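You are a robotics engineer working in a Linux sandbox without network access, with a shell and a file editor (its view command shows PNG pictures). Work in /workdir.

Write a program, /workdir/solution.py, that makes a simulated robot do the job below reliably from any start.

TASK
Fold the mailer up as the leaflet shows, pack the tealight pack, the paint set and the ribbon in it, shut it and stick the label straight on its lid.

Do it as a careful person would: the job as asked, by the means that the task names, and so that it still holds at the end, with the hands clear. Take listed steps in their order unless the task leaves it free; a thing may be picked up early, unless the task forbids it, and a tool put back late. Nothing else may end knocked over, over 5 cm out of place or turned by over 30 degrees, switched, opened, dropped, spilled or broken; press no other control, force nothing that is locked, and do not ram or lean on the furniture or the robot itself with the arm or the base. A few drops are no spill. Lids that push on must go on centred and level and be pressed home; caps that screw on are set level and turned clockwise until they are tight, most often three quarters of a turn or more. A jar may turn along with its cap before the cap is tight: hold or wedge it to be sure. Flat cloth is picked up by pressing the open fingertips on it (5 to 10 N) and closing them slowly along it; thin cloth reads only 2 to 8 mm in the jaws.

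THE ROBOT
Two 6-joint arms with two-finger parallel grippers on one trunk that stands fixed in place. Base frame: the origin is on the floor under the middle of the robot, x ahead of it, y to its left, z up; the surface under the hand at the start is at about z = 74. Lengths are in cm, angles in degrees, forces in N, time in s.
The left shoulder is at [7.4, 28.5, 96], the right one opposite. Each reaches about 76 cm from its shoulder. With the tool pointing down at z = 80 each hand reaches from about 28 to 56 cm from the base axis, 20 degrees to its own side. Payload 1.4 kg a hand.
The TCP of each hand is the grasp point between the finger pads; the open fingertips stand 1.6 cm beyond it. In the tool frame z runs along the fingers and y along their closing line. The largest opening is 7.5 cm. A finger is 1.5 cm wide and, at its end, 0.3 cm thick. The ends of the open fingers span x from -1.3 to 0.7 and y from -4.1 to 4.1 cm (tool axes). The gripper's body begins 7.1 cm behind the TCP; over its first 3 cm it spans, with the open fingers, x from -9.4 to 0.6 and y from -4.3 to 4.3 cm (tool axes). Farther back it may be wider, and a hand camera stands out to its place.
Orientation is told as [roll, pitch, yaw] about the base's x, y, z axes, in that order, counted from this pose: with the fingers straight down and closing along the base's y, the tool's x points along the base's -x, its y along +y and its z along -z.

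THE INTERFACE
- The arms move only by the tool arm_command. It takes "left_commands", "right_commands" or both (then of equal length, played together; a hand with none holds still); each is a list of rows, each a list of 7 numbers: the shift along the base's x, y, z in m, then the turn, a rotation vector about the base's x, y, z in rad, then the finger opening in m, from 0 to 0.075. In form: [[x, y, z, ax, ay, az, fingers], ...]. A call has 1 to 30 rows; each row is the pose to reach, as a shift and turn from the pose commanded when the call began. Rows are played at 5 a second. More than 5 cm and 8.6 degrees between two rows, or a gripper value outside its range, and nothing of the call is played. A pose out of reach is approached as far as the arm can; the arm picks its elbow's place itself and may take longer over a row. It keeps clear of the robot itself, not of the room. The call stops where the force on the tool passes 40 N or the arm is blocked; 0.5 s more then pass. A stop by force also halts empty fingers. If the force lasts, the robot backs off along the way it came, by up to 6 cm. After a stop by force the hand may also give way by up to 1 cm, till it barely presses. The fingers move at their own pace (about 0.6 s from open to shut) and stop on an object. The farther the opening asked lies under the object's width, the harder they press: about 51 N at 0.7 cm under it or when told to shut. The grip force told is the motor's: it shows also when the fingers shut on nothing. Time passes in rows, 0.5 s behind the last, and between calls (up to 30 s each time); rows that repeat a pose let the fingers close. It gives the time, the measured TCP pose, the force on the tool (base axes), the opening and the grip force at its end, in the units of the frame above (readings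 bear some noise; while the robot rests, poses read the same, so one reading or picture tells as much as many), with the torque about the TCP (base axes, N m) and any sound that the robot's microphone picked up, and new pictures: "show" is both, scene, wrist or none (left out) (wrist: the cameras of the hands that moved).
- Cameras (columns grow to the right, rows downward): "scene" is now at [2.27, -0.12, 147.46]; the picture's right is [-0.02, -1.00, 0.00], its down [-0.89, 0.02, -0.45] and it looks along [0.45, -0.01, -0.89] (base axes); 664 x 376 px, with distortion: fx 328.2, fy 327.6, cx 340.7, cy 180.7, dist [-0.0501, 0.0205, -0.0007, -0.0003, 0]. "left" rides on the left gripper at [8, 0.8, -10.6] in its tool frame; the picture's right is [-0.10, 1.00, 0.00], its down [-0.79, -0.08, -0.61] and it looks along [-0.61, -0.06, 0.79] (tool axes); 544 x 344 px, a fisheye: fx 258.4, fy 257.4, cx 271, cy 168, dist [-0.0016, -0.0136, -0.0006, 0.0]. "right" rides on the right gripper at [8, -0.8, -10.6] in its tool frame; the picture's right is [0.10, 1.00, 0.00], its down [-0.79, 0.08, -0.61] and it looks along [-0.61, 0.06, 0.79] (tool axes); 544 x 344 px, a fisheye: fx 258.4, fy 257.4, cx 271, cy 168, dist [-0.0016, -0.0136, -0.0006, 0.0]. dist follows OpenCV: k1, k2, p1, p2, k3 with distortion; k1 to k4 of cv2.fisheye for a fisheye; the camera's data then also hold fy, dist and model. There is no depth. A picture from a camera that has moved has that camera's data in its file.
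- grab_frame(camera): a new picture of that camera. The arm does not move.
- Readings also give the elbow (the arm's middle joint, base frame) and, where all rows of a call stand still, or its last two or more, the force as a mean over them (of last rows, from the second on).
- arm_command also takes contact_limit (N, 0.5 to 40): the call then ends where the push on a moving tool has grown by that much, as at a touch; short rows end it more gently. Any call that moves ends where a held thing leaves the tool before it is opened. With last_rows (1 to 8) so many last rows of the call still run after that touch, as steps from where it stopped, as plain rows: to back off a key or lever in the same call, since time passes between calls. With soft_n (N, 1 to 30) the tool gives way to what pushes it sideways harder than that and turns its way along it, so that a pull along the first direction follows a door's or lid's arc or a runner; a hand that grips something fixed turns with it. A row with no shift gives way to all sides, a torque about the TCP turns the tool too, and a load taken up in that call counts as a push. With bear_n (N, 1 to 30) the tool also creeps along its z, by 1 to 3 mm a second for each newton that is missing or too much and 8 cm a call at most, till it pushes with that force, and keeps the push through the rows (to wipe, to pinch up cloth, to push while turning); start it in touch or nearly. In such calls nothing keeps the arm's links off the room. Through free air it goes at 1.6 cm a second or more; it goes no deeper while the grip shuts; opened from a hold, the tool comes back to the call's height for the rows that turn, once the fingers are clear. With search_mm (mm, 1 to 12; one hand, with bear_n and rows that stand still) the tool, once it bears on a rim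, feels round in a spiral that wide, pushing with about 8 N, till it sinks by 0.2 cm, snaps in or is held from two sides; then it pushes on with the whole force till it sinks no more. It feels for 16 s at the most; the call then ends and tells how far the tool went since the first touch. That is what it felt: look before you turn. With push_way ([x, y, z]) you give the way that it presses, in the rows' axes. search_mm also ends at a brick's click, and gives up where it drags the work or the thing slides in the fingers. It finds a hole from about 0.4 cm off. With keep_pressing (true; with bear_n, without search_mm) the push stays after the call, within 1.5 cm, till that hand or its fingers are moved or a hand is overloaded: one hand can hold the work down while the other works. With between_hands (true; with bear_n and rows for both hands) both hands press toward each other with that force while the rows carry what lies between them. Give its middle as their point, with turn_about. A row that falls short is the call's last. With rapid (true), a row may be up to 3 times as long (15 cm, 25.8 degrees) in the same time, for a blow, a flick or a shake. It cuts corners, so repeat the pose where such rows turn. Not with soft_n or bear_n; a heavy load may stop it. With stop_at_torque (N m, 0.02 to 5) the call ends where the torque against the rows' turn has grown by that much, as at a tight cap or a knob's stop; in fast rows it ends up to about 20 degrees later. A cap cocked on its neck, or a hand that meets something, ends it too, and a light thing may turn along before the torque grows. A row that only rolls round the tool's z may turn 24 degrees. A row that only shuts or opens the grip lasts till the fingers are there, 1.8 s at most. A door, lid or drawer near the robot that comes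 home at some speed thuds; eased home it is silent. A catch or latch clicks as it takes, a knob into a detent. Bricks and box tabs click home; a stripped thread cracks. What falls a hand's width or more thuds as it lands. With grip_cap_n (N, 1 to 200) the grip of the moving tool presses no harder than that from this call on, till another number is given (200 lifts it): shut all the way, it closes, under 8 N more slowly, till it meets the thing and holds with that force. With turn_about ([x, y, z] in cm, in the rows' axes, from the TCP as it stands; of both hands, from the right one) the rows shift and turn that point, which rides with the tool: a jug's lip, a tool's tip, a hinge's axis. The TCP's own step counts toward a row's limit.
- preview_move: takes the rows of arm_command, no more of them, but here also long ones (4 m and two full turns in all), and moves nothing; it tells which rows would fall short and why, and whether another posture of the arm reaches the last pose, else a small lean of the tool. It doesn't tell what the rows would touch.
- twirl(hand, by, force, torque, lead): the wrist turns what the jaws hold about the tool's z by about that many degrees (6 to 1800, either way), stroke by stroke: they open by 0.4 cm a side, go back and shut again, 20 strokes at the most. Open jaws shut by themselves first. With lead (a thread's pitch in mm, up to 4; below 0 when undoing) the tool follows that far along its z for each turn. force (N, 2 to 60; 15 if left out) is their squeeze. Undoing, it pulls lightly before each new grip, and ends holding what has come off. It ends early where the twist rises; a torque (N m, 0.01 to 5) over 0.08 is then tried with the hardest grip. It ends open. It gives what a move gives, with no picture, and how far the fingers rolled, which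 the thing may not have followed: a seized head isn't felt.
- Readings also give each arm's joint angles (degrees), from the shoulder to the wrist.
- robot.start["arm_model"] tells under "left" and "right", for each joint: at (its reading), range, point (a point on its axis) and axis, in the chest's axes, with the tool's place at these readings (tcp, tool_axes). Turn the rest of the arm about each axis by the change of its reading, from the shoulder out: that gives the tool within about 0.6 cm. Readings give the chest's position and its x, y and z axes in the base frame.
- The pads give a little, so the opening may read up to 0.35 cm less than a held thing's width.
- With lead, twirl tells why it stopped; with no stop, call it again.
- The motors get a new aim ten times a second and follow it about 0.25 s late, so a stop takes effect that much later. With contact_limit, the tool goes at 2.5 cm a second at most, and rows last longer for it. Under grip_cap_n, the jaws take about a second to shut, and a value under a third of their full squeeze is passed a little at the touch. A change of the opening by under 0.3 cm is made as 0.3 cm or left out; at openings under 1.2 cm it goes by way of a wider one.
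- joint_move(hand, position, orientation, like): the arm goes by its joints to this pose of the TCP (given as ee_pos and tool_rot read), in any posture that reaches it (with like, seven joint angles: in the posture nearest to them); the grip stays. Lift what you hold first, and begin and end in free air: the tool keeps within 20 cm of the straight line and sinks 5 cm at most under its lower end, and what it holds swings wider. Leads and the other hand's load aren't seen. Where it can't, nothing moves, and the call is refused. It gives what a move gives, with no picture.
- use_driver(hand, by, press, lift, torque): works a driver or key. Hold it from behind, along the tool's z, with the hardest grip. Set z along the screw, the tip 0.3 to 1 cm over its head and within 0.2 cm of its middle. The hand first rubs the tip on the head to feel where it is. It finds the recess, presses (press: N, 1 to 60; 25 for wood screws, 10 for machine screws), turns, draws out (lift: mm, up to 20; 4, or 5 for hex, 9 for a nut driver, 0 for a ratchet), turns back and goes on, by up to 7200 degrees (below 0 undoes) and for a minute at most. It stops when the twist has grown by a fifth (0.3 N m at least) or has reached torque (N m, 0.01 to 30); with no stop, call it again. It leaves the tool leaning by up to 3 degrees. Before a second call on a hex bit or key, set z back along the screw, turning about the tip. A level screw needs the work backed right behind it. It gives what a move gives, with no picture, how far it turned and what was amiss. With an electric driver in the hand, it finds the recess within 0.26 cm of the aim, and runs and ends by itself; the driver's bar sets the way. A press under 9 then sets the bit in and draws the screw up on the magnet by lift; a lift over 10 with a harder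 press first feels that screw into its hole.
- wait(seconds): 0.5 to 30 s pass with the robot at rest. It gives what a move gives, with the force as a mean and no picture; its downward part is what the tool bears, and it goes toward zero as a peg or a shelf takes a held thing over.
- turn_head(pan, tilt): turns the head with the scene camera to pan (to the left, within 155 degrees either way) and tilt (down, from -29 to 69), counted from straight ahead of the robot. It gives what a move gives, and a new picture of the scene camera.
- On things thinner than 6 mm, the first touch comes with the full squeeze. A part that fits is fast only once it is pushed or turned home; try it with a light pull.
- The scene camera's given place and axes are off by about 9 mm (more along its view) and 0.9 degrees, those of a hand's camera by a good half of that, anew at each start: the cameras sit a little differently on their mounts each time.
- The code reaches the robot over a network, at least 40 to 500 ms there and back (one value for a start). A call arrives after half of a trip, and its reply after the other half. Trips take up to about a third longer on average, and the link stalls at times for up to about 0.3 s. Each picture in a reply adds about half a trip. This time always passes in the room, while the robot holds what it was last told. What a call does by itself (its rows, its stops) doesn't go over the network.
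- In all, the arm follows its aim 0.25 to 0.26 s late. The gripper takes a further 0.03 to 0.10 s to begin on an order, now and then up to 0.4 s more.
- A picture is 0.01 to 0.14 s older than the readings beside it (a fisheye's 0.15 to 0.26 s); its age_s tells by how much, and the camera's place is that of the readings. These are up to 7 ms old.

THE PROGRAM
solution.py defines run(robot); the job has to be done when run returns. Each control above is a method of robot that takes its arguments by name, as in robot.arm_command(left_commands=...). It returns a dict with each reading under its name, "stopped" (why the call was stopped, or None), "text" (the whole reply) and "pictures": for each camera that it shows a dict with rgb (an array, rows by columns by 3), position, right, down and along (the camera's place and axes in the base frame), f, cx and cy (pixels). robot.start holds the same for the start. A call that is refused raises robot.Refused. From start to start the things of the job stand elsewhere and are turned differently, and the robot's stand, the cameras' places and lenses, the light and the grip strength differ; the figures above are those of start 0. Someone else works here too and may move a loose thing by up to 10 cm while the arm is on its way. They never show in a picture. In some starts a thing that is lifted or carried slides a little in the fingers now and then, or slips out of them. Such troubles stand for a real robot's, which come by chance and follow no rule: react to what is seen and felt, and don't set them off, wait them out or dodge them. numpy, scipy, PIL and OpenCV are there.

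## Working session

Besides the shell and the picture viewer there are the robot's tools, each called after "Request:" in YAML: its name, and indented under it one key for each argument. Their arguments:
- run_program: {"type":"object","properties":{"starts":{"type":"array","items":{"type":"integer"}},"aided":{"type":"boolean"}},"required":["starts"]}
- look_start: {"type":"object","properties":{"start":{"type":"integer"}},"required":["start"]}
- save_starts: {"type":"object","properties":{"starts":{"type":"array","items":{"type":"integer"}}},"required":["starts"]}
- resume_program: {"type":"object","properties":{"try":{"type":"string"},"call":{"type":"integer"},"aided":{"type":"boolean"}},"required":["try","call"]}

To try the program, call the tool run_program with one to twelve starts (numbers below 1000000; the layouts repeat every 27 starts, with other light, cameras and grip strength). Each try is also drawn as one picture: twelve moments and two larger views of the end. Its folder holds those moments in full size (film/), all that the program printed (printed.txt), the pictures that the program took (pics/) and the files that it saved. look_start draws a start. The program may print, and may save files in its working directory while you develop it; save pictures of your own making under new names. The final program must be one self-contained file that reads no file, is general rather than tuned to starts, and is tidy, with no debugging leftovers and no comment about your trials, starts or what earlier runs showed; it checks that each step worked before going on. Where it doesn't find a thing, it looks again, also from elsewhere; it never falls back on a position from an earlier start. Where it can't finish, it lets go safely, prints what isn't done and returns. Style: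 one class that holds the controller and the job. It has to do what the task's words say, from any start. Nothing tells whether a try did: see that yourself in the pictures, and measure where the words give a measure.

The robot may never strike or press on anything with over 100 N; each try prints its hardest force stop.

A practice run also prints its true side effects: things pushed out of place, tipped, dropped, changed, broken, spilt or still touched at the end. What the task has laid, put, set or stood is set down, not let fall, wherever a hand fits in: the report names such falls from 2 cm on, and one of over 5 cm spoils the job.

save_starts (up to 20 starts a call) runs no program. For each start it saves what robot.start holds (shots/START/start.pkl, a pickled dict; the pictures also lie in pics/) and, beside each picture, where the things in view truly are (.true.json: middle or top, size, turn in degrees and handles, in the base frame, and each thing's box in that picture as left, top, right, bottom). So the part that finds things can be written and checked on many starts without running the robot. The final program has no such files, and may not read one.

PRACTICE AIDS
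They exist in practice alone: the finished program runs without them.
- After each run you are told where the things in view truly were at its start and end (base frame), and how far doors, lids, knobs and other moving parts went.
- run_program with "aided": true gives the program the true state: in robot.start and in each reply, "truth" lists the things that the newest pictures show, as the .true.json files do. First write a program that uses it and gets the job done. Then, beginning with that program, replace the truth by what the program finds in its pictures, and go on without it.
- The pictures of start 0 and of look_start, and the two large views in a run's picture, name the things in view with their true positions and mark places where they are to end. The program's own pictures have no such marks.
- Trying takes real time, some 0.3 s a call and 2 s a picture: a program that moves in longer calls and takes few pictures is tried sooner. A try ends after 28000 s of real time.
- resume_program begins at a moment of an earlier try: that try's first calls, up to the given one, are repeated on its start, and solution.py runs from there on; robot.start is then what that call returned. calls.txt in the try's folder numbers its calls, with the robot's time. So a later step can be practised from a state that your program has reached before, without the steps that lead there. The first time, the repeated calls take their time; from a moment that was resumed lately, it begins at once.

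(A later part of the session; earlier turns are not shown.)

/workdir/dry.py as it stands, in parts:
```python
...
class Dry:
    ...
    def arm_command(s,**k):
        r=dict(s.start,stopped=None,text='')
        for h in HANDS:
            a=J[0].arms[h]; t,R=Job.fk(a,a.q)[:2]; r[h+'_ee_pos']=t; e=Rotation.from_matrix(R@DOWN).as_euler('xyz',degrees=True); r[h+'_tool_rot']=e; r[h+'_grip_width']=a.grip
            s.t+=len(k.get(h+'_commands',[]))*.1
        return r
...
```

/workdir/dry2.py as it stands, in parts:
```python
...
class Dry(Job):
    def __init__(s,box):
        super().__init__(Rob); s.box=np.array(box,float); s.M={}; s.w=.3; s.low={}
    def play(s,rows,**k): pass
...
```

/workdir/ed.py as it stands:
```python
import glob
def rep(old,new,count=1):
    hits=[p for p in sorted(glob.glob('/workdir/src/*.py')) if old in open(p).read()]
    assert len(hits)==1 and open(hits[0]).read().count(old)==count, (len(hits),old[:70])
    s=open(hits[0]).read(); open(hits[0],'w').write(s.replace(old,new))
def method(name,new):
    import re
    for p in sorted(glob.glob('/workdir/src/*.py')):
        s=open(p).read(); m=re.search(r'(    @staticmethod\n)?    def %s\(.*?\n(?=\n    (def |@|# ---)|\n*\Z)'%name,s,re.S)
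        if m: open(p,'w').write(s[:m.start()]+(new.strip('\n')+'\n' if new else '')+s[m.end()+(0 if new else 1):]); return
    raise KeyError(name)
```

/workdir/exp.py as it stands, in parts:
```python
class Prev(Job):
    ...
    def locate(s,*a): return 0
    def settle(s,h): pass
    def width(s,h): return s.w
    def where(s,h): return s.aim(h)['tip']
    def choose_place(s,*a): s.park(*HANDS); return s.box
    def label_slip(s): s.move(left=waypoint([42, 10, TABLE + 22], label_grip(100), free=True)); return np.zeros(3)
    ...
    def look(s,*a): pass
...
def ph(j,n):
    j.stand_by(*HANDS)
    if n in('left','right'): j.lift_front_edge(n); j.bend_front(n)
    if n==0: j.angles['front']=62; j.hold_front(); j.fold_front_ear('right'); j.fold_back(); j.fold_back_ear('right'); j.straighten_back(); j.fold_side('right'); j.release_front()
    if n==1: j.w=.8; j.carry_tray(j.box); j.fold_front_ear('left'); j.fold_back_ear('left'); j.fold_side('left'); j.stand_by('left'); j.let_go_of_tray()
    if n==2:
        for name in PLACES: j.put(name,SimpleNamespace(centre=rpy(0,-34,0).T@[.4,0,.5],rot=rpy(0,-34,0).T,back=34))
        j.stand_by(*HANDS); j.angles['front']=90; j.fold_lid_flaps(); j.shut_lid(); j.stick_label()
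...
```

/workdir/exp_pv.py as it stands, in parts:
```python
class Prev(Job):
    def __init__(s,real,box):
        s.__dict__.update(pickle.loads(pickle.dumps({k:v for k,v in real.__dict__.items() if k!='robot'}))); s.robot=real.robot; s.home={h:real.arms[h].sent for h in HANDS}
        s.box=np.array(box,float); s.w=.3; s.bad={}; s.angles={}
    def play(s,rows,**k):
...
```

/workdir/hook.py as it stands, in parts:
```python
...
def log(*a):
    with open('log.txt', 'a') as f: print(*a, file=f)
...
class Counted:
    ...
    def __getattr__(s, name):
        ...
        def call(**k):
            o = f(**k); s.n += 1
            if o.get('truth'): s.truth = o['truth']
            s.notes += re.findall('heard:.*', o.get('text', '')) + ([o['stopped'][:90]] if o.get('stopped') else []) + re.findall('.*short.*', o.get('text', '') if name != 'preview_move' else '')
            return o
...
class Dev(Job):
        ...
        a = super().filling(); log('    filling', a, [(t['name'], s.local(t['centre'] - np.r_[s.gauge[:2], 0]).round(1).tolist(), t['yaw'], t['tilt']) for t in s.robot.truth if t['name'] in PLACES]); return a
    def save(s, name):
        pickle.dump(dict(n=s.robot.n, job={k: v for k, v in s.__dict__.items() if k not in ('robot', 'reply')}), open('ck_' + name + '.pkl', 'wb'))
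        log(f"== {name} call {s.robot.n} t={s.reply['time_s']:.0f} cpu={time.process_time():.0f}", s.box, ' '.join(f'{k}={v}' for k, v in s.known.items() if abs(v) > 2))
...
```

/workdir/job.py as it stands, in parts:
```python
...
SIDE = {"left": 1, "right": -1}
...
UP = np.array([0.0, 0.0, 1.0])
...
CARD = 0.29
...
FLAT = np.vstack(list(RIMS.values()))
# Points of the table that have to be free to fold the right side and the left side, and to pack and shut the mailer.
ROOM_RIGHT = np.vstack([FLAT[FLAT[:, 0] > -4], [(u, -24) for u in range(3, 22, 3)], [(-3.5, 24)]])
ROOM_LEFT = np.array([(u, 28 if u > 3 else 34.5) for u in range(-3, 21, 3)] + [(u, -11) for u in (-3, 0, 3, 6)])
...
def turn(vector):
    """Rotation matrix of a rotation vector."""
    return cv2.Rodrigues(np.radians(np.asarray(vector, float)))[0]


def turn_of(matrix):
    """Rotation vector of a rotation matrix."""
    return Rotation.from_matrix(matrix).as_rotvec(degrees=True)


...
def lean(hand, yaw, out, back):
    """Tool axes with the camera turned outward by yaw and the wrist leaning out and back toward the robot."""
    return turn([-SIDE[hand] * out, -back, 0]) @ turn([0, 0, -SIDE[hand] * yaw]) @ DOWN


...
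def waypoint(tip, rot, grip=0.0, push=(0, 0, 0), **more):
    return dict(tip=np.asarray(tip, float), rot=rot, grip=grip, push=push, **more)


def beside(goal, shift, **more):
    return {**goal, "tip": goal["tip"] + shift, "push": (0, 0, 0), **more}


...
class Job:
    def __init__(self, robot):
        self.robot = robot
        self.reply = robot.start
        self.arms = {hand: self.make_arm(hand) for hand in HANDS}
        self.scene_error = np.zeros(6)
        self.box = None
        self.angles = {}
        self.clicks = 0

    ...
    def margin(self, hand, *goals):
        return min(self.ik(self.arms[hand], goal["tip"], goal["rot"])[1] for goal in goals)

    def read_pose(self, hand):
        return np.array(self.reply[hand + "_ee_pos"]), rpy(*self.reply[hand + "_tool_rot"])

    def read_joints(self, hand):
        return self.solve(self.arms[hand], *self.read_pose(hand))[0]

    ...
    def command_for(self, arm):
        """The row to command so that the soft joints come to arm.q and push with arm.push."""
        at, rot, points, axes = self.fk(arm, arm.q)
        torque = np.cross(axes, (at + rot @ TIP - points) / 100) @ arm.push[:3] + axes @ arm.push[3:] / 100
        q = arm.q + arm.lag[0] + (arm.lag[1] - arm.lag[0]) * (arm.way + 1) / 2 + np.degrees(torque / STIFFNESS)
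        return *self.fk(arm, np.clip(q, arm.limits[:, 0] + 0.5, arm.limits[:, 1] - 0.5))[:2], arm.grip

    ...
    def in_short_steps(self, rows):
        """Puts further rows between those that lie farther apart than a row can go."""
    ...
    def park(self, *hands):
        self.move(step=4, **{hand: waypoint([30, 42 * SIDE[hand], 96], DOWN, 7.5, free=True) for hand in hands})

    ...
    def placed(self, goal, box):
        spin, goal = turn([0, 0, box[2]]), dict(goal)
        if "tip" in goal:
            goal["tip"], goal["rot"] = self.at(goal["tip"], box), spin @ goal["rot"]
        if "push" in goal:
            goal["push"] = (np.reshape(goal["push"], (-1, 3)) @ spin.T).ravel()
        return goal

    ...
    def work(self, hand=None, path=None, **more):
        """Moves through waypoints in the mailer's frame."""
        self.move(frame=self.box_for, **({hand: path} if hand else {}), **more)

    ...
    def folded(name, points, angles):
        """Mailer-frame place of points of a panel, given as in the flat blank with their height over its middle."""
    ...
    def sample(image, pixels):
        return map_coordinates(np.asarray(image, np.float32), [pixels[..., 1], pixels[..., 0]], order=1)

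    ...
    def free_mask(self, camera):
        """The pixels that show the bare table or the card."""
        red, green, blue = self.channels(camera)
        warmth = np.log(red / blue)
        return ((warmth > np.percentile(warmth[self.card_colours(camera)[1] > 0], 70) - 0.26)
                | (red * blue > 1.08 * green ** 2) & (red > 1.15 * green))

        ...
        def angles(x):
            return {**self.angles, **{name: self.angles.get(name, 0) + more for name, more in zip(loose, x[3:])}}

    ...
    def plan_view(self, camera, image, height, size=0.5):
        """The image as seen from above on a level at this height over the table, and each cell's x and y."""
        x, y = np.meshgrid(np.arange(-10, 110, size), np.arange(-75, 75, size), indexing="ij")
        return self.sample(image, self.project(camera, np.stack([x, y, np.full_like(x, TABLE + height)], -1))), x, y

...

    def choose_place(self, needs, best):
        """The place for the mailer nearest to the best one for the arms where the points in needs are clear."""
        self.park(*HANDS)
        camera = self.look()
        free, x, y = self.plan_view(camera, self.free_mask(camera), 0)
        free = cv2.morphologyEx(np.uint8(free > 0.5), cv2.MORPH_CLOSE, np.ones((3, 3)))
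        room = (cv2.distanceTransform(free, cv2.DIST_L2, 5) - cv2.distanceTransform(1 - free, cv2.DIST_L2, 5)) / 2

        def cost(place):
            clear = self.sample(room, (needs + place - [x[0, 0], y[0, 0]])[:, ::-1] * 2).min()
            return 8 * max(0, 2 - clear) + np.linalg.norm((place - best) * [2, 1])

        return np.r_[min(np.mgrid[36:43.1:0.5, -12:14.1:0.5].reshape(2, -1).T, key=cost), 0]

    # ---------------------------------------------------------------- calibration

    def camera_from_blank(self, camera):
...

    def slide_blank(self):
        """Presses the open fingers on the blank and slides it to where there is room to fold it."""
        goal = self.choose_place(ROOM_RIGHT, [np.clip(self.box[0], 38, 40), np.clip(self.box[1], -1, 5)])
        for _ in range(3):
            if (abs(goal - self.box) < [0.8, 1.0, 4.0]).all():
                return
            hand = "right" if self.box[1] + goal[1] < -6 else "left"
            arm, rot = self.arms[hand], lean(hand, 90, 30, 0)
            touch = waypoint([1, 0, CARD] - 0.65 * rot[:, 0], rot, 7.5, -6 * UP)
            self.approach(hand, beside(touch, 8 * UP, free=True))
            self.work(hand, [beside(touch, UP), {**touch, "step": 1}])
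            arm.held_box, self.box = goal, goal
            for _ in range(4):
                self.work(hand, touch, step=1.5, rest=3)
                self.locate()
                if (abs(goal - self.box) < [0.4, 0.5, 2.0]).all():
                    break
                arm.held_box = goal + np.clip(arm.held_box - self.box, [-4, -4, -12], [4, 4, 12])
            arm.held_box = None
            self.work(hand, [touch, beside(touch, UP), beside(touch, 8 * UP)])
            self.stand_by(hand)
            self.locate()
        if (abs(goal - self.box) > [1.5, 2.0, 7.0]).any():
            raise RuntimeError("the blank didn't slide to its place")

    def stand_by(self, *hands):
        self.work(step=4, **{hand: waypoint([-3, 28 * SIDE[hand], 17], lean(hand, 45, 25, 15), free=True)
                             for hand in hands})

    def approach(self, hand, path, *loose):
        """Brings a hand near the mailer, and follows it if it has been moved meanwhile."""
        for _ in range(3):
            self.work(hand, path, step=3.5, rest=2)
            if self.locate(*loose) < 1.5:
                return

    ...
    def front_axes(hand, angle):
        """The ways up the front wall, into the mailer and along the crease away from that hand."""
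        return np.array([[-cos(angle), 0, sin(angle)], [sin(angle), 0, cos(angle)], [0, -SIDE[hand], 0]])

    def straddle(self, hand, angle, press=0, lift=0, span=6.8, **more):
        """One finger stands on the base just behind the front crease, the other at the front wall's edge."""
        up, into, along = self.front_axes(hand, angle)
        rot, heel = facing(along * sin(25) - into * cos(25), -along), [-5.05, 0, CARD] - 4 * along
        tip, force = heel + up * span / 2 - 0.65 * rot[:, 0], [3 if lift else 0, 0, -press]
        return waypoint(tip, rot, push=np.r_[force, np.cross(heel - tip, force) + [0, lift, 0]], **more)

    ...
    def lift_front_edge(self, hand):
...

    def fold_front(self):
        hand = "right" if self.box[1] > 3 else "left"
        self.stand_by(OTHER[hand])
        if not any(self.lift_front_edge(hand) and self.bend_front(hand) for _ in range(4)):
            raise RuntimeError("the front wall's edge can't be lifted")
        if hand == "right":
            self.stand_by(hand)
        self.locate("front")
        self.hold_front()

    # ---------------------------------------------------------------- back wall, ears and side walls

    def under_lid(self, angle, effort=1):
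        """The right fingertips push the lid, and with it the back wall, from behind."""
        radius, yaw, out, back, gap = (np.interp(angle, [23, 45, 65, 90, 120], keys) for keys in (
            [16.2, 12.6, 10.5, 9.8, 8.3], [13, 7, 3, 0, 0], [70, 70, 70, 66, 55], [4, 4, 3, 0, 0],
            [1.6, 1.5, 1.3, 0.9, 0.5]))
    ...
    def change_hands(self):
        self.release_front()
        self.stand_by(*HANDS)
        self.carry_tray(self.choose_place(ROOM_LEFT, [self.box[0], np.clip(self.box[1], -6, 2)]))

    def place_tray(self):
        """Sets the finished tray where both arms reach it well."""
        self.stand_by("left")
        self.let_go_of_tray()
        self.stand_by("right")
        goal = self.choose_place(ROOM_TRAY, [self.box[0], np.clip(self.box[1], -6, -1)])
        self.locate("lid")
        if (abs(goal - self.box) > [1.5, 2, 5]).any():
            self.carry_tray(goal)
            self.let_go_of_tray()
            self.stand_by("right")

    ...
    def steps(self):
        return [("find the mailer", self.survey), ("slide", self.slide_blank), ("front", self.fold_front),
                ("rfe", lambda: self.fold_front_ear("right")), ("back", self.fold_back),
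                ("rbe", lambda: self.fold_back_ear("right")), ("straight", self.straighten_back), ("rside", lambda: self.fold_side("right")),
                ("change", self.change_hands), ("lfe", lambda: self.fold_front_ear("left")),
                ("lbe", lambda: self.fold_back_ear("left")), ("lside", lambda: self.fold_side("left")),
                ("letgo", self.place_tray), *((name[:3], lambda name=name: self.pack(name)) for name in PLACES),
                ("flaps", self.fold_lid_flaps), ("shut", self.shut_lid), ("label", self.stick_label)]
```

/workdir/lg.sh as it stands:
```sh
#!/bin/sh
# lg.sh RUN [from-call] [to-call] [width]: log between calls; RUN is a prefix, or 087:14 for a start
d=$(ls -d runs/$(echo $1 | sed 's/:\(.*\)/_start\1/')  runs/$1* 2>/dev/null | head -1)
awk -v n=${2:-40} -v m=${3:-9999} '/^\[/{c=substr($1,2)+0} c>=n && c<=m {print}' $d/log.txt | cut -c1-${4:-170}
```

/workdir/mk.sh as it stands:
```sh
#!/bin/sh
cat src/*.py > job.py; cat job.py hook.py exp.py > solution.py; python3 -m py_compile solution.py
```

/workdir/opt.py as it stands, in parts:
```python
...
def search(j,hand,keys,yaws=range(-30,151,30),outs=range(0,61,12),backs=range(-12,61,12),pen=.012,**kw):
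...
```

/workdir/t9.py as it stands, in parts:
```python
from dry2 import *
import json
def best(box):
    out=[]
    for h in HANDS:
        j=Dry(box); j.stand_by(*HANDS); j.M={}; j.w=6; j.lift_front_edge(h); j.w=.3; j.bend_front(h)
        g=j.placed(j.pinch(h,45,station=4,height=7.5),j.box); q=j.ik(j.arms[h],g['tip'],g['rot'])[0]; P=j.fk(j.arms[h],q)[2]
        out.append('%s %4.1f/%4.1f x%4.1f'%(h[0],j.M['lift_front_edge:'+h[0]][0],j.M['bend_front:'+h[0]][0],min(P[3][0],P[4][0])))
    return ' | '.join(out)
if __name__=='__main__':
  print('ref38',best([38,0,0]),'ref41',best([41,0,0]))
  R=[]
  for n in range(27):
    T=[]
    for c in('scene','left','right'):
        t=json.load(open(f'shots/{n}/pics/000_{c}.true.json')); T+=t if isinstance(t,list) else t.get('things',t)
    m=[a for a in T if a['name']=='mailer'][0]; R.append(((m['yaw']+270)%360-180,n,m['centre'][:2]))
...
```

```bash
cd /workdir; python3 - <<'E'
from ed import *
method('play','''
    def commands(self, rows):
        """The first rows as arm_command takes them."""
        return {hand + "_commands": [[*((tcp - self.arms[hand].sent[0]) / 100),
                                      *np.radians(turn_of(rot @ self.arms[hand].sent[1].T)), np.clip(grip, 0, 7.5) / 100]
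                                     for tcp, rot, grip in poses[:30]] for hand, poses in rows.items()}

    def within_reach(self, rows):
        """Shifts those of the first rows that would come too near the robot's body or the other arm."""
        for _ in range(10):
            rows = self.in_short_steps(rows)
            text = self.robot.preview_move(**self.commands(rows))["text"]
            faults = re.findall(r"(left|right) hand would fall short: row ([\\d, ]+)(.*)", text)
            if not faults:
                return rows
            for hand, numbers, reason in faults:
                for index in map(int, numbers.split(",")):
                    tcp, rot, grip = rows[hand][index - 1]
                    way = np.array([2, 0, 1] if "body" in reason else [0, SIDE[hand], 0] if "other arm" in reason
                                   else [40, 20 * SIDE[hand], 90] - tcp)
                    rows[hand][index - 1] = tcp + 0.6 * way / np.linalg.norm(way), rot, grip
        self.halt()
        raise RuntimeError("a move is out of reach")

    def halt(self):
        """Takes the plan back to where the arms have got to."""
        for hand, arm in self.arms.items():
            arm.q, arm.push = self.read_joints(hand), np.zeros(6)

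    def play(self, rows, **options):
        while len(next(iter(rows.values()))):
            rows = self.within_reach(rows)
            self.reply = self.robot.arm_command(**self.commands(rows), **options)
            for hand, poses in rows.items():
                self.arms[hand].sent = poses[:30][-1][:2]
            self.clicks += sum(heard.count("click") for heard in re.findall("heard:.*", self.reply["text"]))
            stop, done = self.reply["stopped"], 30
            if stop or "short" in self.reply["text"]:
                for hand, arm in self.arms.items():
                    arm.sent = self.read_pose(hand)
                    rows.setdefault(hand, [self.command_for(arm)] * len(poses))
                if not stop or "left the tool" not in stop:
                    self.halt()
                    raise RuntimeError(f"a move was cut short: {stop or 'out of reach'}")
                done = max(int(re.search(r"row (\\d+)", stop).group(1)) - 1, 0)
            rows = {hand: poses[done:] for hand, poses in rows.items()}
''')
method('choose_place','''
    def choose_place(self, needs, best):
        """The place for the mailer nearest to the best one for the arms where the points in needs are clear."""
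        self.park(*HANDS)
        camera = self.look()
        free, x, y = self.plan_view(camera, self.free_mask(camera), 0)
        free = cv2.morphologyEx(np.uint8(free > 0.5), cv2.MORPH_CLOSE, np.ones((3, 3)))
        room = (cv2.distanceTransform(free, cv2.DIST_L2, 5) - cv2.distanceTransform(1 - free, cv2.DIST_L2, 5)) / 2
        needs = needs @ turn([0, 0, -best[2]])[:2, :2]

        def cost(place):
            clear = self.sample(room, (needs + place - [x[0, 0], y[0, 0]])[:, ::-1] * 2).min()
            return 8 * max(0, 1.5 - clear) + np.linalg.norm((place - best[:2]) * [2, 1])

        return np.r_[min(np.mgrid[38:43.1:0.5, -12:14.1:0.5].reshape(2, -1).T, key=cost), best[2]]
''')
method('slide_blank','''
    def front_hand(self):
        """The hand that can best raise the front wall, and how far that is within its reach."""
        margins = {hand: self.margin(hand, *(self.placed(goal, self.box) for goal in (
            self.straddle(hand, 39), self.pinch(hand, 45, station=4), self.pinch(hand, 120, station=4))))
            for hand in HANDS}
        return max(margins.items(), key=lambda item: item[1])

    def slide_blank(self):
        """Presses the open fingers on the blank and slides it, turned as it is, till its front wall is within reach."""
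        x, y, yaw = self.box
        if x > 38.3 and self.front_hand()[1] > 0.5:
            return
        goal = self.choose_place(ROOM_BLANK, [np.clip(x, 39.5, 41), np.clip(y, -9, 11), yaw])
        for _ in range(3):
            touches = {hand: waypoint([1, 0, CARD] - 0.65 * rot[:, 0], rot, 7.5, -5 * UP)
                       for hand in HANDS for rot in [lean(hand, 90, 30, 0)]}
            hand = max(HANDS, key=lambda hand: self.margin(hand, *(self.placed(touches[hand], box)
                                                                   for box in (self.box, goal))))
            arm, touch = self.arms[hand], touches[hand]
            self.approach(hand, beside(touch, 8 * UP, free=True))
            self.work(hand, [beside(touch, UP), {**touch, "step": 1}])
            arm.held_box = self.box
            for _ in range(6):
                miss = (goal - self.box) * [1, 1, 0]
                if np.linalg.norm(miss) < 0.5:
                    break
                arm.held_box = arm.held_box + miss * min(1.3, 4 / np.linalg.norm(miss))
                self.work(hand, touch, step=1.2, rest=3)
                self.locate()
            arm.held_box = None
            self.work(hand, [touch, beside(touch, UP), beside(touch, 8 * UP)])
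            self.stand_by(hand)
            self.locate()
            if np.linalg.norm((goal - self.box)[:2]) < 1.2:
                return
        raise RuntimeError("the blank didn't slide to its place")
''')
method('bend_front','''
    def carry_blank(self, hand, station):
        """The hand that holds the front wall upright carries the blank to the place where it is to be folded."""
        if (abs(self.place - self.box) > [0.8, 1.2, 3]).any():
            lifted = beside(self.pinch(hand, 90, station=station), 0.5 * UP, step=1.2)
            self.work(hand, lifted)
            self.box = self.arms[hand].held_box = self.place
            self.work(hand, lifted, rest=2)
            self.settle(hand)
            self.work(hand, self.pinch(hand, 90, 6, station=station), rest=2)
            self.locate()

    def bend_front(self, hand):
        """Takes the lifted front wall between the fingers and bends it well over; tells whether it was caught."""
        def pinch(*args, **more):
            return self.pinch(hand, *args, station=4, **more)

        under = -0.4 * self.front_axes(hand, 45)[1]
        self.work(hand, [pinch(70, height=10, grip=5), beside(pinch(47, height=7.5, grip=5), 1.5 * under),
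                         beside(pinch(45, height=3.5, grip=5), under, step=1)])
        self.work(hand, pinch(45, 4, 20, 3.5, rows=5), rest=5)
        pinched = self.width(hand) > 0.12
        if pinched:
            self.work(hand, [pinch(angle, 6, 30, 3.5) for angle in range(50, 121, 5)], rest=3)
            self.work(hand, [pinch(angle, 2) for angle in (110, 100, 90)])
            self.angles["front"] = 90
            self.carry_blank(hand, 4)
            self.work(hand, [pinch(angle, 2) for angle in (78, 70, 62)])
            self.angles["front"] = 62
        self.release_front(hand, 62, 4)
        return pinched
''')
method('hold_front','''
    def hold_front(self):
        """The left hand takes the front wall and holds it upright, pressed on the table."""
        for _ in range(3):
            self.approach("left", self.pinch("left", max(self.angles["front"], 75), height=13, grip=3, free=True))
            angle = self.angles["front"]
            self.work("left", self.pinch("left", angle, height=7.3, grip=3))
            self.settle("left")
            self.work("left", [self.pinch("left", angle, grip=3, step=1.5), dict(grip=0, rows=2)], rest=3)
            if 0.12 < self.width("left") < 0.7:
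                self.arms["left"].held_box, self.angles["front"] = self.box, 90
                self.work("left", [self.pinch("left", a, 6, 18 if angle < 80 else 0) for a in np.linspace(angle, 90, 3)])
                self.carry_blank("left", 6)
                self.work("left", self.pinch("left", 90, 10, 18))
                return
            self.release_front("left", angle)
        raise RuntimeError("the front wall can't be held")
''')
method('release_front','''
    def release_front(self, hand="left", angle=90, station=6):
        self.work(hand, [self.pinch(hand, angle, station=station), dict(grip=3.2)], rest=3)
        self.work(hand, [self.pinch(hand, angle, height=7.5, station=station, grip=3.2),
                         self.pinch(hand, max(angle, 75), height=13, station=station, grip=3.2)])
        self.arms[hand].held_box = None
''')
method('fold_front','''
    def fold_front(self):
        self.place = self.choose_place(ROOM_RIGHT, [39.5, np.clip(self.box[1], -1, 5), 0])
        for _ in range(4):
            self.locate("front")
            self.slide_blank()
            hand = self.front_hand()[0]
            self.stand_by(*HANDS)
            if self.lift_front_edge(hand) and self.bend_front(hand):
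                if hand == "right":
                    self.stand_by(hand)
                self.locate("front")
                return self.hold_front()
            self.stand_by(hand)
        raise RuntimeError("the front wall's edge can't be lifted")
''')
rep('''ROOM_RIGHT = np.vstack([FLAT[FLAT[:, 0] > -4], [(u, -24)''','''ROOM_BLANK = FLAT[FLAT[:, 0] > -4]
ROOM_RIGHT = np.vstack([ROOM_BLANK, [(u, -24)''')
rep('# Points of the table that have to be free to fold the right side and the left side, and to pack and shut the mailer.','# Points of the table that have to be free for the blank, to fold its right and left side, and to pack and shut it.')
rep('        self.box = None\n','        self.box = self.place = None\n')
rep('[self.box[0], np.clip(self.box[1], -6, 2)]','[39, np.clip(self.box[1], -6, 2), 0]')
rep('[self.box[0], np.clip(self.box[1], -6, -1)]','[40, np.clip(self.box[1], -6, -1), 0]')
rep('("slide", self.slide_blank), ','')
s=open('hook.py').read()
s=s.replace("            o = f(**k); s.n += 1\n","            o = f(**k); s.n += 1\n            if name == 'preview_move' and 'short' in o['text']: s.notes[:] = [n for n in s.notes if n[:2] != 'PV'] + ['PV%d:' % (1 + sum(int(n[2]) for n in s.notes if n[:2] == 'PV') % 9) + re.sub(r'hand would fall short|the arm would meet|; .*', '', o['text'])[:60]]\n")
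s=s.replace("def save(s, name):","def choose_place(s, *a):\n        g = super().choose_place(*a); log('    place', g); return g\n    def save(s, name):")
open('hook.py','w').write(s)
E
echo > exp.py; ./mk.sh; python3 t9.py | head -3
```

```text
Traceback (most recent call last):
  File "/workdir/t9.py", line 11, in <module>
    print('ref38',best([38,0,0]),'ref41',best([41,0,0]))
                  ~~~~^^^^^^^^^^
  File "/workdir/t9.py", line 6, in best
    j=Dry(box); j.stand_by(*HANDS); j.M={}; j.w=6; j.lift_front_edge(h); j.w=.3; j.bend_front(h)
                                                                                 ~~~~~~~~~~~~^^^
  File "/workdir/job.py", line 927, in bend_front
    self.carry_blank(hand, 4)
    ~~~~~~~~~~~~~~~~^^^^^^^^^
  File "/workdir/job.py", line 904, in carry_blank
    if (abs(self.place - self.box) > [0.8, 1.2, 3]).any():
            ~~~~~~~~~~~^~~~~~~~~~
TypeError: unsupported operand type(s) for -: 'NoneType' and 'float'
```

```bash
cd /workdir; sed -i 's/s.box=np.array(box,float); s.M/s.box=s.place=np.array(box,float); s.M/' dry2.py; sed -i 's/s.box=np.array(box,float); s.w/s.box=s.place=np.array(box,float); s.w/' exp_pv.py; python3 t9.py | head -1; cat > sm.sh <<'E'
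#!/bin/sh
# sm.sh RUN... : state at the last step and the failure
for r in "$@"; do for d in runs/$r*; do echo "## $d"; grep '^==' $d/log.txt | tail -1 | cut -c1-210; grep -h 'FAILED\|stopped\|Stopped' $d/log.txt | sed "s/'\(work\|move\|play\|run\|add_rows\|leg\|<lambda>\|<genexpr>\):[0-9]*',\? \?//g" | cut -c1-260; done; done
E
```

```text
ref38 l  3.9/ 3.7 x12.3 | r  3.9/ 3.7 x12.3 ref41 l  2.1/ 4.4 x14.6 | r  2.1/ 4.4 x14.6
```

Request:
run_program:
  starts: [0,2,9,14]
  aided: true

```text
start 0: the program ran to its end; ended at 260 s after 160 calls; force stops 1, the hardest at 40 N; side effects: none; picture: runs/091_start0/film.png
truly, at the start (base frame, cm): mailer middle [35.5, 4.3, 74.1], turned -86.0 degrees; tealight pack middle [34.2, -44.4, 75.9], turned -28.0 degrees; mailer inside top [35.9, 4.3, 74.3], turned -86.0 degrees; paint set middle [38.8, -36.7, 75.9], turned -35.0 degrees; ribbon middle [43.3, -28.9, 75.8], turned -31.0 degrees; label middle [44.5, 41.0, 81.5], turned -90.0 degrees; mailer front wall middle [26.8, 3.7, 74.1], turned to 0.0 degrees (shut 90.0, open 0.0); mailer left front ear middle [26.1, 15.7, 74.1], turned to -0.0 degrees (shut 90.0, open 0.0); mailer right front ear middle [27.7, -8.3, 74.1], turned to -0.0 degrees (shut 90.0, open 0.0); mailer right inner wall middle [36.8, -15.6, 74.1], turned to 0.0 degrees (shut 90.0, open 0.0); mailer right wall top middle [36.6, -12.2, 74.1], turned to 0.0 degrees (shut 90.0, open 0.0); mailer left outer wall middle [34.6, 17.2, 74.1], turned to -0.0 degrees (shut 90.0, open 0.0); mailer right outer wall middle [36.4, -8.7, 74.1], turned to -0.0 degrees (shut 90.0, open 0.0); mailer back wall middle [44.3, 4.9, 74.1], turned to -0.0 degrees (shut 90.0, open 0.0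); mailer left wall top middle [34.4, 20.7, 74.1], turned to 0.0 degrees (shut 90.0, open 0.0); project board middle [38.8, -36.7, 74.4], turned -31.0 degrees
truly, at the end (base frame, cm): mailer middle [39.1, 3.9, 74.2], turned -87.0 degrees; mailer inside top [39.5, 3.9, 74.3], turned -87.0 degrees; paint set middle [38.8, -36.7, 75.9], turned -35.0 degrees; ribbon middle [43.3, -28.9, 75.8], turned -31.0 degrees; label middle [44.5, 41.0, 81.5], turned -90.0 degrees; mailer front wall middle [30.7, 3.4, 75.6], turned to 27.1 degrees (shut 90.0, open 0.0); mailer right front ear middle [31.5, -8.6, 75.5], turned to 0.0 degrees (shut 90.0, open 0.0); mailer right outer wall middle [39.9, -9.1, 74.2], turned to 0.5 degrees (shut 90.0, open 0.0); mailer right wall top middle [40.1, -12.6, 74.2], turned to -0.0 degrees (shut 90.0, open 0.0); mailer left front ear middle [30.1, 15.4, 75.5], turned to 0.0 degrees (shut 90.0, open 0.0); mailer right inner wall middle [40.3, -16.0, 74.2], turned to -0.0 degrees (shut 90.0, open 0.0); mailer back wall middle [47.9, 4.4, 74.2], turned to -0.0 degrees (shut 90.0, open 0.0); mailer right back ear middle [48.5, -7.6, 74.2], turned to 0.0 degrees (shut 90.0, open 0.0); mailer left inner wall middle [38.0, 23.7, 74.2], turned to -0.0 degrees (shut 90.0, open 0.0); mailer left outer wall middle [38.4, 16.8, 74.2], turned to 0.1 degrees (shut 90.0, open 0.0); mailer left wall top middle [38.2, 20.3, 74.2], turned to -0.0 degrees (shut 90.0, open 0.0)
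truly, parts that move: mailer front wall turns from 90 (shut) to 0 (open) degrees: 0 at the start, 0 to 52.3 on the way, 27.1 at the end; mailer left front ear turns from 90 (shut) to 0 (open) degrees: -0 at the start, -0 to -0 on the way, 0 at the end; mailer right front ear turns from 90 (shut) to 0 (open) degrees: -0 at the start, -0 to -0 on the way, 0 at the end; mailer right inner wall turns from 90 (shut) to 0 (open) degrees: 0 at the start, 0 to 0 on the way, -0 at the end; mailer right wall top turns from 90 (shut) to 0 (open) degrees: 0 at the start, 0 to 0 on the way, -0 at the end; mailer left outer wall turns from 90 (shut) to 0 (open) degrees: -0 at the start, -0 to 0.2 on the way, 0.1 at the end; mailer right outer wall turns from 90 (shut) to 0 (open) degrees: -0 at the start, -0 to 0.5 on the way, 0.5 at the end; mailer back wall turns from 90 (shut) to 0 (open) degrees: -0 at the start, -0.1 to -0 on the way, -0 at the end

start 2: the program ran to its end; ended at 83 s after 62 calls; force stops 0; side effects: none; picture: runs/091_start2/film.png
truly, at the start (base frame, cm): mailer middle [42.1, -15.1, 74.1], turned -64.0 degrees; tealight pack middle [37.3, -41.8, 75.9], turned -108.0 degrees; mailer inside top [42.4, -14.9, 74.3], turned -64.0 degrees; paint set middle [45.7, -45.0, 75.9], turned -115.0 degrees; ribbon middle [54.1, -48.1, 75.8], turned -111.0 degrees; label middle [49.5, 26.0, 81.5], turned -90.0 degrees; mailer left inner wall middle [33.3, 2.8, 74.1], turned to 0.0 degrees (shut 90.0, open 0.0); mailer left wall top middle [34.8, -0.3, 74.1], turned to 0.0 degrees (shut 90.0, open 0.0); mailer left front ear middle [29.0, -8.1, 74.1], turned to -0.0 degrees (shut 90.0, open 0.0); mailer left outer wall middle [36.4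, -3.4, 74.1], turned to -0.0 degrees (shut 90.0, open 0.0); mailer left back ear middle [44.6, -0.5, 74.1], turned to 0.0 degrees (shut 90.0, open 0.0); mailer front wall middle [34.2, -19.0, 74.1], turned to 0.0 degrees (shut 90.0, open 0.0); mailer back wall middle [50.0, -11.2, 74.1], turned to -0.0 degrees (shut 90.0, open 0.0); mailer left lid wing middle [52.9, 2.5, 74.1], turned to 0.0 degrees (shut 90.0, open 0.0); project board middle [45.7, -45.0, 74.4], turned -111.0 degrees; mailer lid middle [57.7, -7.5, 74.1], turned to -0.0 degrees (shut 90.0, open 0.0)
truly, at the end (base frame, cm): mailer middle [42.1, -15.1, 74.1], turned -64.0 degrees; tealight pack middle [37.3, -41.8, 75.9], turned -108.0 degrees; mailer inside top [42.4, -14.9, 74.3], turned -64.0 degrees; paint set middle [45.7, -45.0, 75.9], turned -115.0 degrees; ribbon middle [54.1, -48.1, 75.8], turned -111.0 degrees; label middle [49.5, 26.0, 81.5], turned -90.0 degrees; project board middle [45.7, -45.0, 74.4], turned -111.0 degrees; mailer right front ear middle [39.6, -29.7, 74.1], turned to -0.0 degrees (shut 90.0, open 0.0); mailer right inner wall middle [50.8, -33.0, 74.1], turned to 0.0 degrees (shut 90.0, open 0.0); mailer right wall top middle [49.3, -29.9, 74.1], turned to 0.0 degrees (shut 90.0, open 0.0); mailer right outer wall middle [47.8, -26.8, 74.1], turned to -0.0 degrees (shut 90.0, open 0.0); mailer front wall middle [34.2, -19.0, 74.1], turned to 0.0 degrees (shut 90.0, open 0.0); label feeder middle [54.5, 26.0, 77.7], turned -90.0 degrees; mailer right back ear middle [55.1, -22.1, 74.1], turned to 0.0 degrees (shut 90.0, open 0.0); mailer left front ear middle [29.0, -8.1, 74.1], turned to -0.0 degrees (shut 90.0, open 0.0); mailer back wall middle [50.0, -11.2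, 74.1], turned to -0.0 degrees (shut 90.0, open 0.0)
truly, parts that move: mailer left inner wall turns from 90 (shut) to 0 (open) degrees: 0 at the start, 0 to 0 on the way, 0 at the end; mailer left wall top turns from 90 (shut) to 0 (open) degrees: 0 at the start, 0 to 0 on the way, 0 at the end; mailer left front ear turns from 90 (shut) to 0 (open) degrees: -0 at the start, -0 to -0 on the way, -0 at the end; mailer left outer wall turns from 90 (shut) to 0 (open) degrees: -0 at the start, -0 to -0 on the way, -0 at the end; mailer left back ear turns from 90 (shut) to 0 (open) degrees: 0 at the start, 0 to 0 on the way, 0 at the end; mailer front wall turns from 90 (shut) to 0 (open) degrees: 0 at the start, 0 to 0 on the way, 0 at the end; mailer back wall turns from 90 (shut) to 0 (open) degrees: -0 at the start, -0 to -0 on the way, -0 at the end; mailer left lid wing turns from 90 (shut) to 0 (open) degrees: 0 at the start, 0 to 0 on the way, 0 at the end

start 9: the program ran to its end; ended at 115 s after 90 calls; force stops 0; side effects: none; picture: runs/091_start9/film.png
truly, at the start (base frame, cm): mailer middle [40.0, 1.7, 74.1], turned -66.0 degrees; tealight pack middle [63.8, -29.8, 75.9], turned 107.0 degrees; mailer inside top [40.3, 1.8, 74.3], turned -66.0 degrees; paint set middle [55.1, -32.1, 75.9], turned 100.0 degrees; ribbon middle [46.4, -34.3, 75.8], turned 104.0 degrees; label middle [49.5, 41.0, 81.5], turned -90.0 degrees; mailer left front ear middle [27.2, 9.2, 74.1], turned to -0.0 degrees (shut 90.0, open 0.0); mailer left outer wall middle [34.7, 13.6, 74.1], turned to -0.0 degrees (shut 90.0, open 0.0); mailer left wall top middle [33.3, 16.8, 74.1], turned to 0.0 degrees (shut 90.0, open 0.0); mailer front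 wall middle [31.9, -1.9, 74.1], turned to 0.0 degrees (shut 90.0, open 0.0); mailer left inner wall middle [31.9, 19.9, 74.1], turned to 0.0 degrees (shut 90.0, open 0.0); mailer left back ear middle [43.1, 16.1, 74.1], turned to 0.0 degrees (shut 90.0, open 0.0); mailer back wall middle [48.0, 5.2, 74.1], turned to -0.0 degrees (shut 90.0, open 0.0); mailer right front ear middle [36.8, -12.8, 74.1], turned to -0.0 degrees (shut 90.0, open 0.0); mailer right outer wall middle [45.2, -10.2, 74.1], turned to -0.0 degrees (shut 90.0, open 0.0); mailer left lid wing middle [51.5, 18.8, 74.1], turned to 0.0 degrees (shut 90.0, open 0.0)
truly, at the end (base frame, cm): mailer middle [40.1, 1.7, 74.2], turned -66.0 degrees; tealight pack middle [63.8, -29.8, 75.9], turned 107.0 degrees; mailer inside top [40.5, 1.9, 74.3], turned -66.0 degrees; paint set middle [55.1, -32.1, 75.9], turned 100.0 degrees; ribbon middle [46.4, -34.3, 75.8], turned 104.0 degrees; label middle [49.5, 41.0, 81.5], turned -90.0 degrees; mailer front wall middle [32.2, -1.7, 75.1], turned to 18.4 degrees (shut 90.0, open 0.0); mailer left front ear middle [27.5, 9.3, 75.1], turned to 0.0 degrees (shut 90.0, open 0.0); mailer left outer wall middle [34.9, 13.6, 74.2], turned to 0.2 degrees (shut 90.0, open 0.0); mailer left wall top middle [33.5, 16.8, 74.2], turned to -0.0 degrees (shut 90.0, open 0.0); mailer right front ear middle [37.1, -12.7, 75.1], turned to 0.0 degrees (shut 90.0, open 0.0); mailer left inner wall middle [32.1, 20.0, 74.2], turned to -0.0 degrees (shut 90.0, open 0.0); mailer back wall middle [48.2, 5.3, 74.2], turned to -0.0 degrees (shut 90.0, open 0.0); project board middle [55.1, -32.1, 74.4], turned 104.0 degrees; mailer left back ear middle [43.2, 16.2, 74.2], turned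 to 0.1 degrees (shut 90.0, open 0.0); mailer right inner wall middle [48.1, -16.5, 74.2], turned to -0.0 degrees (shut 90.0, open 0.0)
truly, parts that move: mailer left front ear turns from 90 (shut) to 0 (open) degrees: -0 at the start, -0 to -0 on the way, 0 at the end; mailer left outer wall turns from 90 (shut) to 0 (open) degrees: -0 at the start, -0 to 0.2 on the way, 0.2 at the end; mailer left wall top turns from 90 (shut) to 0 (open) degrees: 0 at the start, 0 to 0 on the way, -0 at the end; mailer front wall turns from 90 (shut) to 0 (open) degrees: 0 at the start, 0 to 42.9 on the way, 18.4 at the end; mailer left inner wall turns from 90 (shut) to 0 (open) degrees: 0 at the start, 0 to 0 on the way, -0 at the end; mailer left back ear turns from 90 (shut) to 0 (open) degrees: 0 at the start, 0 to 0.1 on the way, 0.1 at the end; mailer back wall turns from 90 (shut) to 0 (open) degrees: -0 at the start, -0 to -0 on the way, -0 at the end; mailer right front ear turns from 90 (shut) to 0 (open) degrees: -0 at the start, -0 to -0 on the way, 0 at the end

start 14: the program ran to its end; ended at 189 s after 174 calls; force stops 0; side effects: none; picture: runs/091_start14/film.png
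truly, at the start (base frame, cm): mailer middle [32.1, 11.3, 74.1], turned -100.0 degrees; tealight pack middle [30.1, -22.8, 75.9], turned -103.0 degrees; mailer inside top [32.5, 11.2, 74.3], turned -100.0 degrees; paint set middle [38.7, -25.3, 75.9], turned -110.0 degrees; ribbon middle [47.4, -27.7, 75.8], turned -106.0 degrees; label middle [39.5, 46.0, 81.5], turned -90.0 degrees; mailer front wall middle [23.5, 12.7, 74.1], turned to 0.0 degrees (shut 90.0, open 0.0); mailer back wall middle [40.8, 9.8, 74.1], turned to -0.0 degrees (shut 90.0, open 0.0); mailer right outer wall middle [30.0, -1.5, 74.1], turned to -0.0 degrees (shut 90.0, open 0.0); mailer left outer wall middle [34.3, 24.1, 74.1], turned to -0.0 degrees (shut 90.0, open 0.0); mailer right front ear middle [21.6, 0.9, 74.1], turned to -0.0 degrees (shut 90.0, open 0.0); mailer left front ear middle [25.6, 24.6, 74.1], turned to -0.0 degrees (shut 90.0, open 0.0); mailer right back ear middle [38.7, -2.0, 74.1], turned to 0.0 degrees (shut 90.0, open 0.0); mailer left back ear middle [42.7, 21.7, 74.1], turned to 0.0 degrees (shut 90.0, open 0.0); mailer right wall top middle [29.4, -5.0, 74.1], turned to 0.0 degrees (shut 90.0, open 0.0); mailer left wall top middle [34.9, 27.5, 74.1], turned to 0.0 degrees (shut 90.0, open 0.0)
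truly, at the end (base frame, cm): mailer middle [38.7, 6.7, 74.2], turned -97.0 degrees; tealight pack middle [30.1, -22.8, 75.9], turned -103.0 degrees; mailer inside top [39.1, 6.7, 74.3], turned -97.0 degrees; ribbon middle [47.4, -27.7, 75.8], turned -106.0 degrees; label middle [39.5, 46.0, 81.5], turned -90.0 degrees; mailer front wall middle [30.2, 7.8, 75.2], turned to 20.0 degrees (shut 90.0, open 0.0); mailer right front ear middle [28.8, -4.1, 75.2], turned to 0.0 degrees (shut 90.0, open 0.0); mailer right outer wall middle [37.1, -6.2, 74.2], turned to 0.1 degrees (shut 90.0, open 0.0); mailer right wall top middle [36.6, -9.6, 74.2], turned to -0.0 degrees (shut 90.0, open 0.0); mailer right inner wall middle [36.2, -13.0, 74.2], turned to -0.0 degrees (shut 90.0, open 0.0); mailer left front ear middle [31.8, 19.7, 75.2], turned to 0.0 degrees (shut 90.0, open 0.0); mailer back wall middle [47.5, 5.6, 74.2], turned to -0.2 degrees (shut 90.0, open 0.0); mailer right back ear middle [45.8, -6.3, 74.2], turned to 0.0 degrees (shut 90.0, open 0.0); label feeder middle [44.5, 46.0, 77.7], turned -90.0 degrees; mailer left inner wall middle [41.2, 26.5, 74.2], turned to 0.0 degrees (shut 90.0, open 0.0); mailer left outer wall middle [40.3, 19.6, 74.2], turned to 0.1 degrees (shut 90.0, open 0.0)
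truly, parts that move: mailer front wall turns from 90 (shut) to 0 (open) degrees: 0 at the start, 0 to 52 on the way, 20 at the end; mailer back wall turns from 90 (shut) to 0 (open) degrees: -0 at the start, -0.2 to -0 on the way, -0.2 at the end; mailer right outer wall turns from 90 (shut) to 0 (open) degrees: -0 at the start, -0 to 0.1 on the way, 0.1 at the end; mailer left outer wall turns from 90 (shut) to 0 (open) degrees: -0 at the start, -0 to 0.1 on the way, 0.1 at the end; mailer right front ear turns from 90 (shut) to 0 (open) degrees: -0 at the start, -0 to -0 on the way, 0 at the end; mailer left front ear turns from 90 (shut) to 0 (open) degrees: -0 at the start, -0 to -0 on the way, 0 at the end; mailer right back ear turns from 90 (shut) to 0 (open) degrees: 0 at the start, 0 to 0 on the way, 0 at the end; mailer left back ear turns from 90 (shut) to 0 (open) degrees: 0 at the start, 0 to 0 on the way, 0 at the end
```

```bash
cd /workdir; ./sm.sh 091
```

```text
## runs/091_start0
== front call 57 t=90 cpu=8 [35.18  4.59  4.68] 
[159] bend_front:919   | d[-0.0,-0.1,-0] R[-9.0,-4.3,2.3]F[1,0,0]g5.0/0 PV1:right : row 14 (row 14:  the robot's body stopped in row 19 (right hand): the force on the tool passed its limit at 40 N (the readin
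FAILED ['fold_front:963', 'bend_front:919', ] RuntimeError('a move was cut short: stopped in row 19 (right hand): the force on the tool passed its limit at 40 N (the readings are from after the stop); the commanded pose is now the measured one')
## runs/091_start14
== front call 57 t=64 cpu=10 [ 31.9   10.97 -10.31] 
FAILED ['fold_front:963', 'bend_front:921', ] RuntimeError('a move was cut short: out of reach')
## runs/091_start2
== front call 57 t=76 cpu=8 [ 41.36 -14.83  26.22] 
FAILED ['fold_front:962', 'stand_by:857', 'straight:242'] RuntimeError("the right hand can't reach [ 51. -41.  91.]")
## runs/091_start9
== front call 57 t=70 cpu=8 [39.29  1.5  23.68] 
FAILED ['fold_front:963', 'bend_front:919', ] RuntimeError('a move was cut short: out of reach')
```

```bash
cd /workdir; ./lg.sh 091:0 57 999 200 | cut -c1-200; echo; ./lg.sh 091:9 80 999 330; echo; ./lg.sh 091:14 160 999 330
```

```text
[59] choose_place:699   | d[0.0,0.0,0] L[-2.2,37.6,21.9]F[1,0,1]g7.5/0 R[-8.9,-45.9,21.8]F[-1,1,1]g7.5/0
    place [39.5  4.5  0. ]
    fit 2 moved [-0.01 -0.01 -0.02] err [-0.01 -0.01 -0.02] {'front': 0} 276 1
[63] choose_place:699   | d[0.0,0.0,0] L[-2.2,37.6,21.9]F[0,0,-1]g7.5/0 R[-8.9,-46.0,21.8]F[-1,0,-1]g7.5/0
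    place [39.5   4.5   4.67]
[66] slide_blank:838   | d[0.0,0.0,0] L[0.8,-0.6,8.2]F[-1,0,1]g7.5/0
[69] slide_blank:839   | d[0.0,0.0,0] L[0.3,-0.2,0.5]F[-3,1,11]g7.5/0
[71] slide_blank:846   | d[1.6,-0.4,0] L[2.7,-0.5,0.7]F[-4,0,8]g7.5/0
    fit 2 moved [ 1.64 -0.33 -0.01] err [-0.06  0.05 -0.09] {} 240 18
[74] slide_blank:846   | d[2.5,-0.3,-0] L[4.5,-0.3,0.8]F[-4,1,7]g7.5/0
    fit 2 moved [ 2.41 -0.13 -0.44] err [-0.05  0.13  0.04] {} 228 18
[77] slide_blank:849   | d[-0.0,-0.1,-0] L[1.1,-0.3,8.5]F[0,0,0]g7.5/0
[79] slide_blank:850   | d[-0.0,-0.1,-0] L[-3.2,28.0,17.0]F[0,1,0]g0.0/39
[82] fold_front:962   | d[0.0,-0.1,-0] L[-3.1,28.1,17.0]F[1,0,0]g0.0/40 R[-3.0,-28.1,17.2]F[2,-1,1]g0.0/39
[84] lift_front_edge:889   | d[0.0,-0.1,-0] L[-8.7,3.5,7.1]F[0,0,0]g7.4/0
    fit 2 moved [ 0.   -0.02  0.05] err [-0.01  0.13  0.17] {'front': 0} 237 0
[87] lift_front_edge:890   | d[0.0,-0.1,-0] L[-8.8,3.6,1.7]F[0,0,1]g7.4/0
[91] lift_front_edge:892   | d[0.0,-0.1,-0] L[-9.5,3.7,0.0]F[3,-1,19]g7.4/0
[93] lift_front_edge:893   | d[-0.2,-0.1,-0] L[-9.6,3.8,0.0]F[2,0,20]g6.5/8
[97] lift_front_edge:894   | d[-0.5,-0.0,-0] L[-5.5,3.8,0.3]F[1,-1,12]g0.0/14
[99] lift_front_edge:896   | d[-0.5,-0.0,-0] L[-8.2,3.7,2.9]F[0,0,9]g7.4/0
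[101] lift_front_edge:897   | d[-0.5,-0.0,-0] L[-7.6,3.3,7.6]F[2,0,-1]g7.5/0
    fit 2 moved [-0.48  0.05  0.05] err [0.02 0.07 0.23] {'front': 0} 225 1
[104] fold_front:968   | d[-0.0,-0.1,-0] L[-2.8,28.0,17.1]F[1,1,0]g0.0/39
    fit 2 moved [0.01 0.   0.02] err [0.02 0.07 0.25] {'front': 0} 284 1
[107] fold_front:962   | d[-0.0,-0.1,-0] L[-2.8,28.0,17.1]F[1,0,0]g0.0/40 R[-3.0,-28.0,17.1]F[0,-1,1]g0.0/39
[109] lift_front_edge:889   | d[-0.0,-0.1,-0] L[-8.6,3.2,7.5]F[1,0,1]g7.4/0
    fit 2 moved [ 0.01 -0.01  0.04] err [0.03 0.06 0.28] {'front': 0} 230 1
[112] lift_front_edge:890   | d[-0.0,-0.1,-0] L[-8.6,3.3,2.0]F[1,0,0]g7.4/0
[116] lift_front_edge:892   | d[-0.0,-0.1,-0] L[-9.6,3.9,0.0]F[3,-1,20]g7.4/0
[118] lift_front_edge:893   | d[-0.2,-0.1,-0] L[-9.6,3.9,0.0]F[2,0,23]g6.5/7
[122] lift_front_edge:894  F=13 | d[-0.3,0.0,-0] L[-5.6,4.0,0.3]F[0,-1,12]g0.0/40
[124] lift_front_edge:896  F=11 | d[-0.2,0.0,-0] L[-8.4,3.9,2.8]F[0,1,10]g7.4/0
[126] lift_front_edge:897   | d[-0.1,0.0,-0] L[-7.4,3.2,7.9]F[0,0,-1]g7.5/0
    fit 2 moved [-0.14  0.08 -0.22] err [-0.01  0.04  0.07] {'front': 10} 216 1
[129] fold_front:968   | d[0.0,-0.0,-0] L[-3.1,28.1,16.9]F[0,0,0]g0.0/39
    fit 2 moved [-0.01  0.02  0.02] err [-0.02  0.06  0.09] {'front': 10} 286 0
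[132] fold_front:962   | d[0.0,-0.1,-0] L[-3.1,28.1,16.9]F[0,0,-1]g0.0/39 R[-2.9,-27.9,17.1]F[1,-1,0]g0.0/39
[134] lift_front_edge:889   | d[0.0,-0.1,-0] R[-8.9,-3.5,7.1]F[0,0,1]g7.4/0
    fit 2 moved [-0.   -0.   -0.08] err [-0.03  0.06  0.01] {'front': 9} 223 0
[137] lift_front_edge:890   | d[0.0,-0.1,-0] R[-8.8,-3.6,1.7]F[0,0,0]g7.4/0
[145] lift_front_edge:892   | d[0.0,-0.1,-0] R[-9.4,-4.1,0.1]F[0,-1,22]g7.4/0
[147] lift_front_edge:893   | d[-0.2,-0.2,-0] R[-9.2,-4.0,0.2]F[0,-2,23]g6.6/6
[151] lift_front_edge:894  F=52 | d[-0.2,-0.2,-0] R[-7.6,-3.8,2.2]F[-4,-1,20]g5.8/7
[153] lift_front_edge:896  F=27 | d[0.2,-0.1,-0] R[-7.9,-3.6,2.9]F[0,0,12]g7.4/0
[155] lift_front_edge:897   | d[0.2,-0.1,-0] R[-7.8,-3.5,7.8]F[0,0,0]g7.5/0
    fit 2 moved [ 0.27 -0.    0.02] err [0.04 0.06 0.03] {'front': 27} 189 0
[159] bend_front:919   | d[-0.0,-0.1,-0] R[-9.0,-4.3,2.3]F[1,0,0]g5.0/0 PV1:right : row 14 (row 14:  the robot's body stopped in row 19 (right hand): the force on the tool passed its limit at 40 N (th
FAILED ['run:1538', 'fold_front:963', 'bend_front:919', 'work:382', 'move:1506', 'move:265', 'play:1500', 'play:325'] RuntimeError('a move was cut short: stopped in row 19 (right hand): the force on t

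[82] lift_front_edge:894  F=43 | d[-0.1,0.0,-0] L[-7.6,4.0,2.2]F[-3,-1,19]g5.8/6
[84] lift_front_edge:896  F=18 | d[0.1,0.0,-0] L[-8.0,3.9,2.8]F[0,1,11]g7.4/0
[86] lift_front_edge:897   | d[0.1,0.0,-0] L[-7.5,3.2,7.8]F[1,0,0]g7.5/0
    fit 2 moved [0.12 0.08 0.08] err [0.01 0.06 0.12] {'front': 20} 191 0
[89] bend_front:919   | d[-0.0,-0.1,-0] L[-8.7,4.2,2.6]F[0,-1,2]g5.0/0 left hand out of reach, approached as far as the arm can: row 18 (row 18: the arm would meet the robot's body; short by 0.4 cm and 0.0 degrees)
FAILED ['run:1538', 'fold_front:963', 'bend_front:919', 'work:382', 'move:1506', 'move:265', 'play:1500', 'play:325'] RuntimeError('a move was cut short: out of reach')

[169] bend_front:919  F=18 | d[0.4,0.2,-0] R[-6.4,-3.4,3.6]F[0,-1,1]g5.0/0 PV7:right : row 15 (row 15:  the robot's body
[173] bend_front:921  F=20 | d[0.1,0.2,-1] R[-8.0,-4.4,1.8]F[-1,0,1]g0.0/43 PV2:right : row 3, 4, 5, 6, 7, 8, 9, 10 (row 3:  the robot's bod right hand out of reach, approached as far as the arm can: row 5 (row 5: the arm would meet the robot's body; short by 0.4 cm and 1.0 degrees)
FAILED ['run:1538', 'fold_front:963', 'bend_front:921', 'work:382', 'move:1506', 'move:265', 'play:1500', 'play:325'] RuntimeError('a move was cut short: out of reach')
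```

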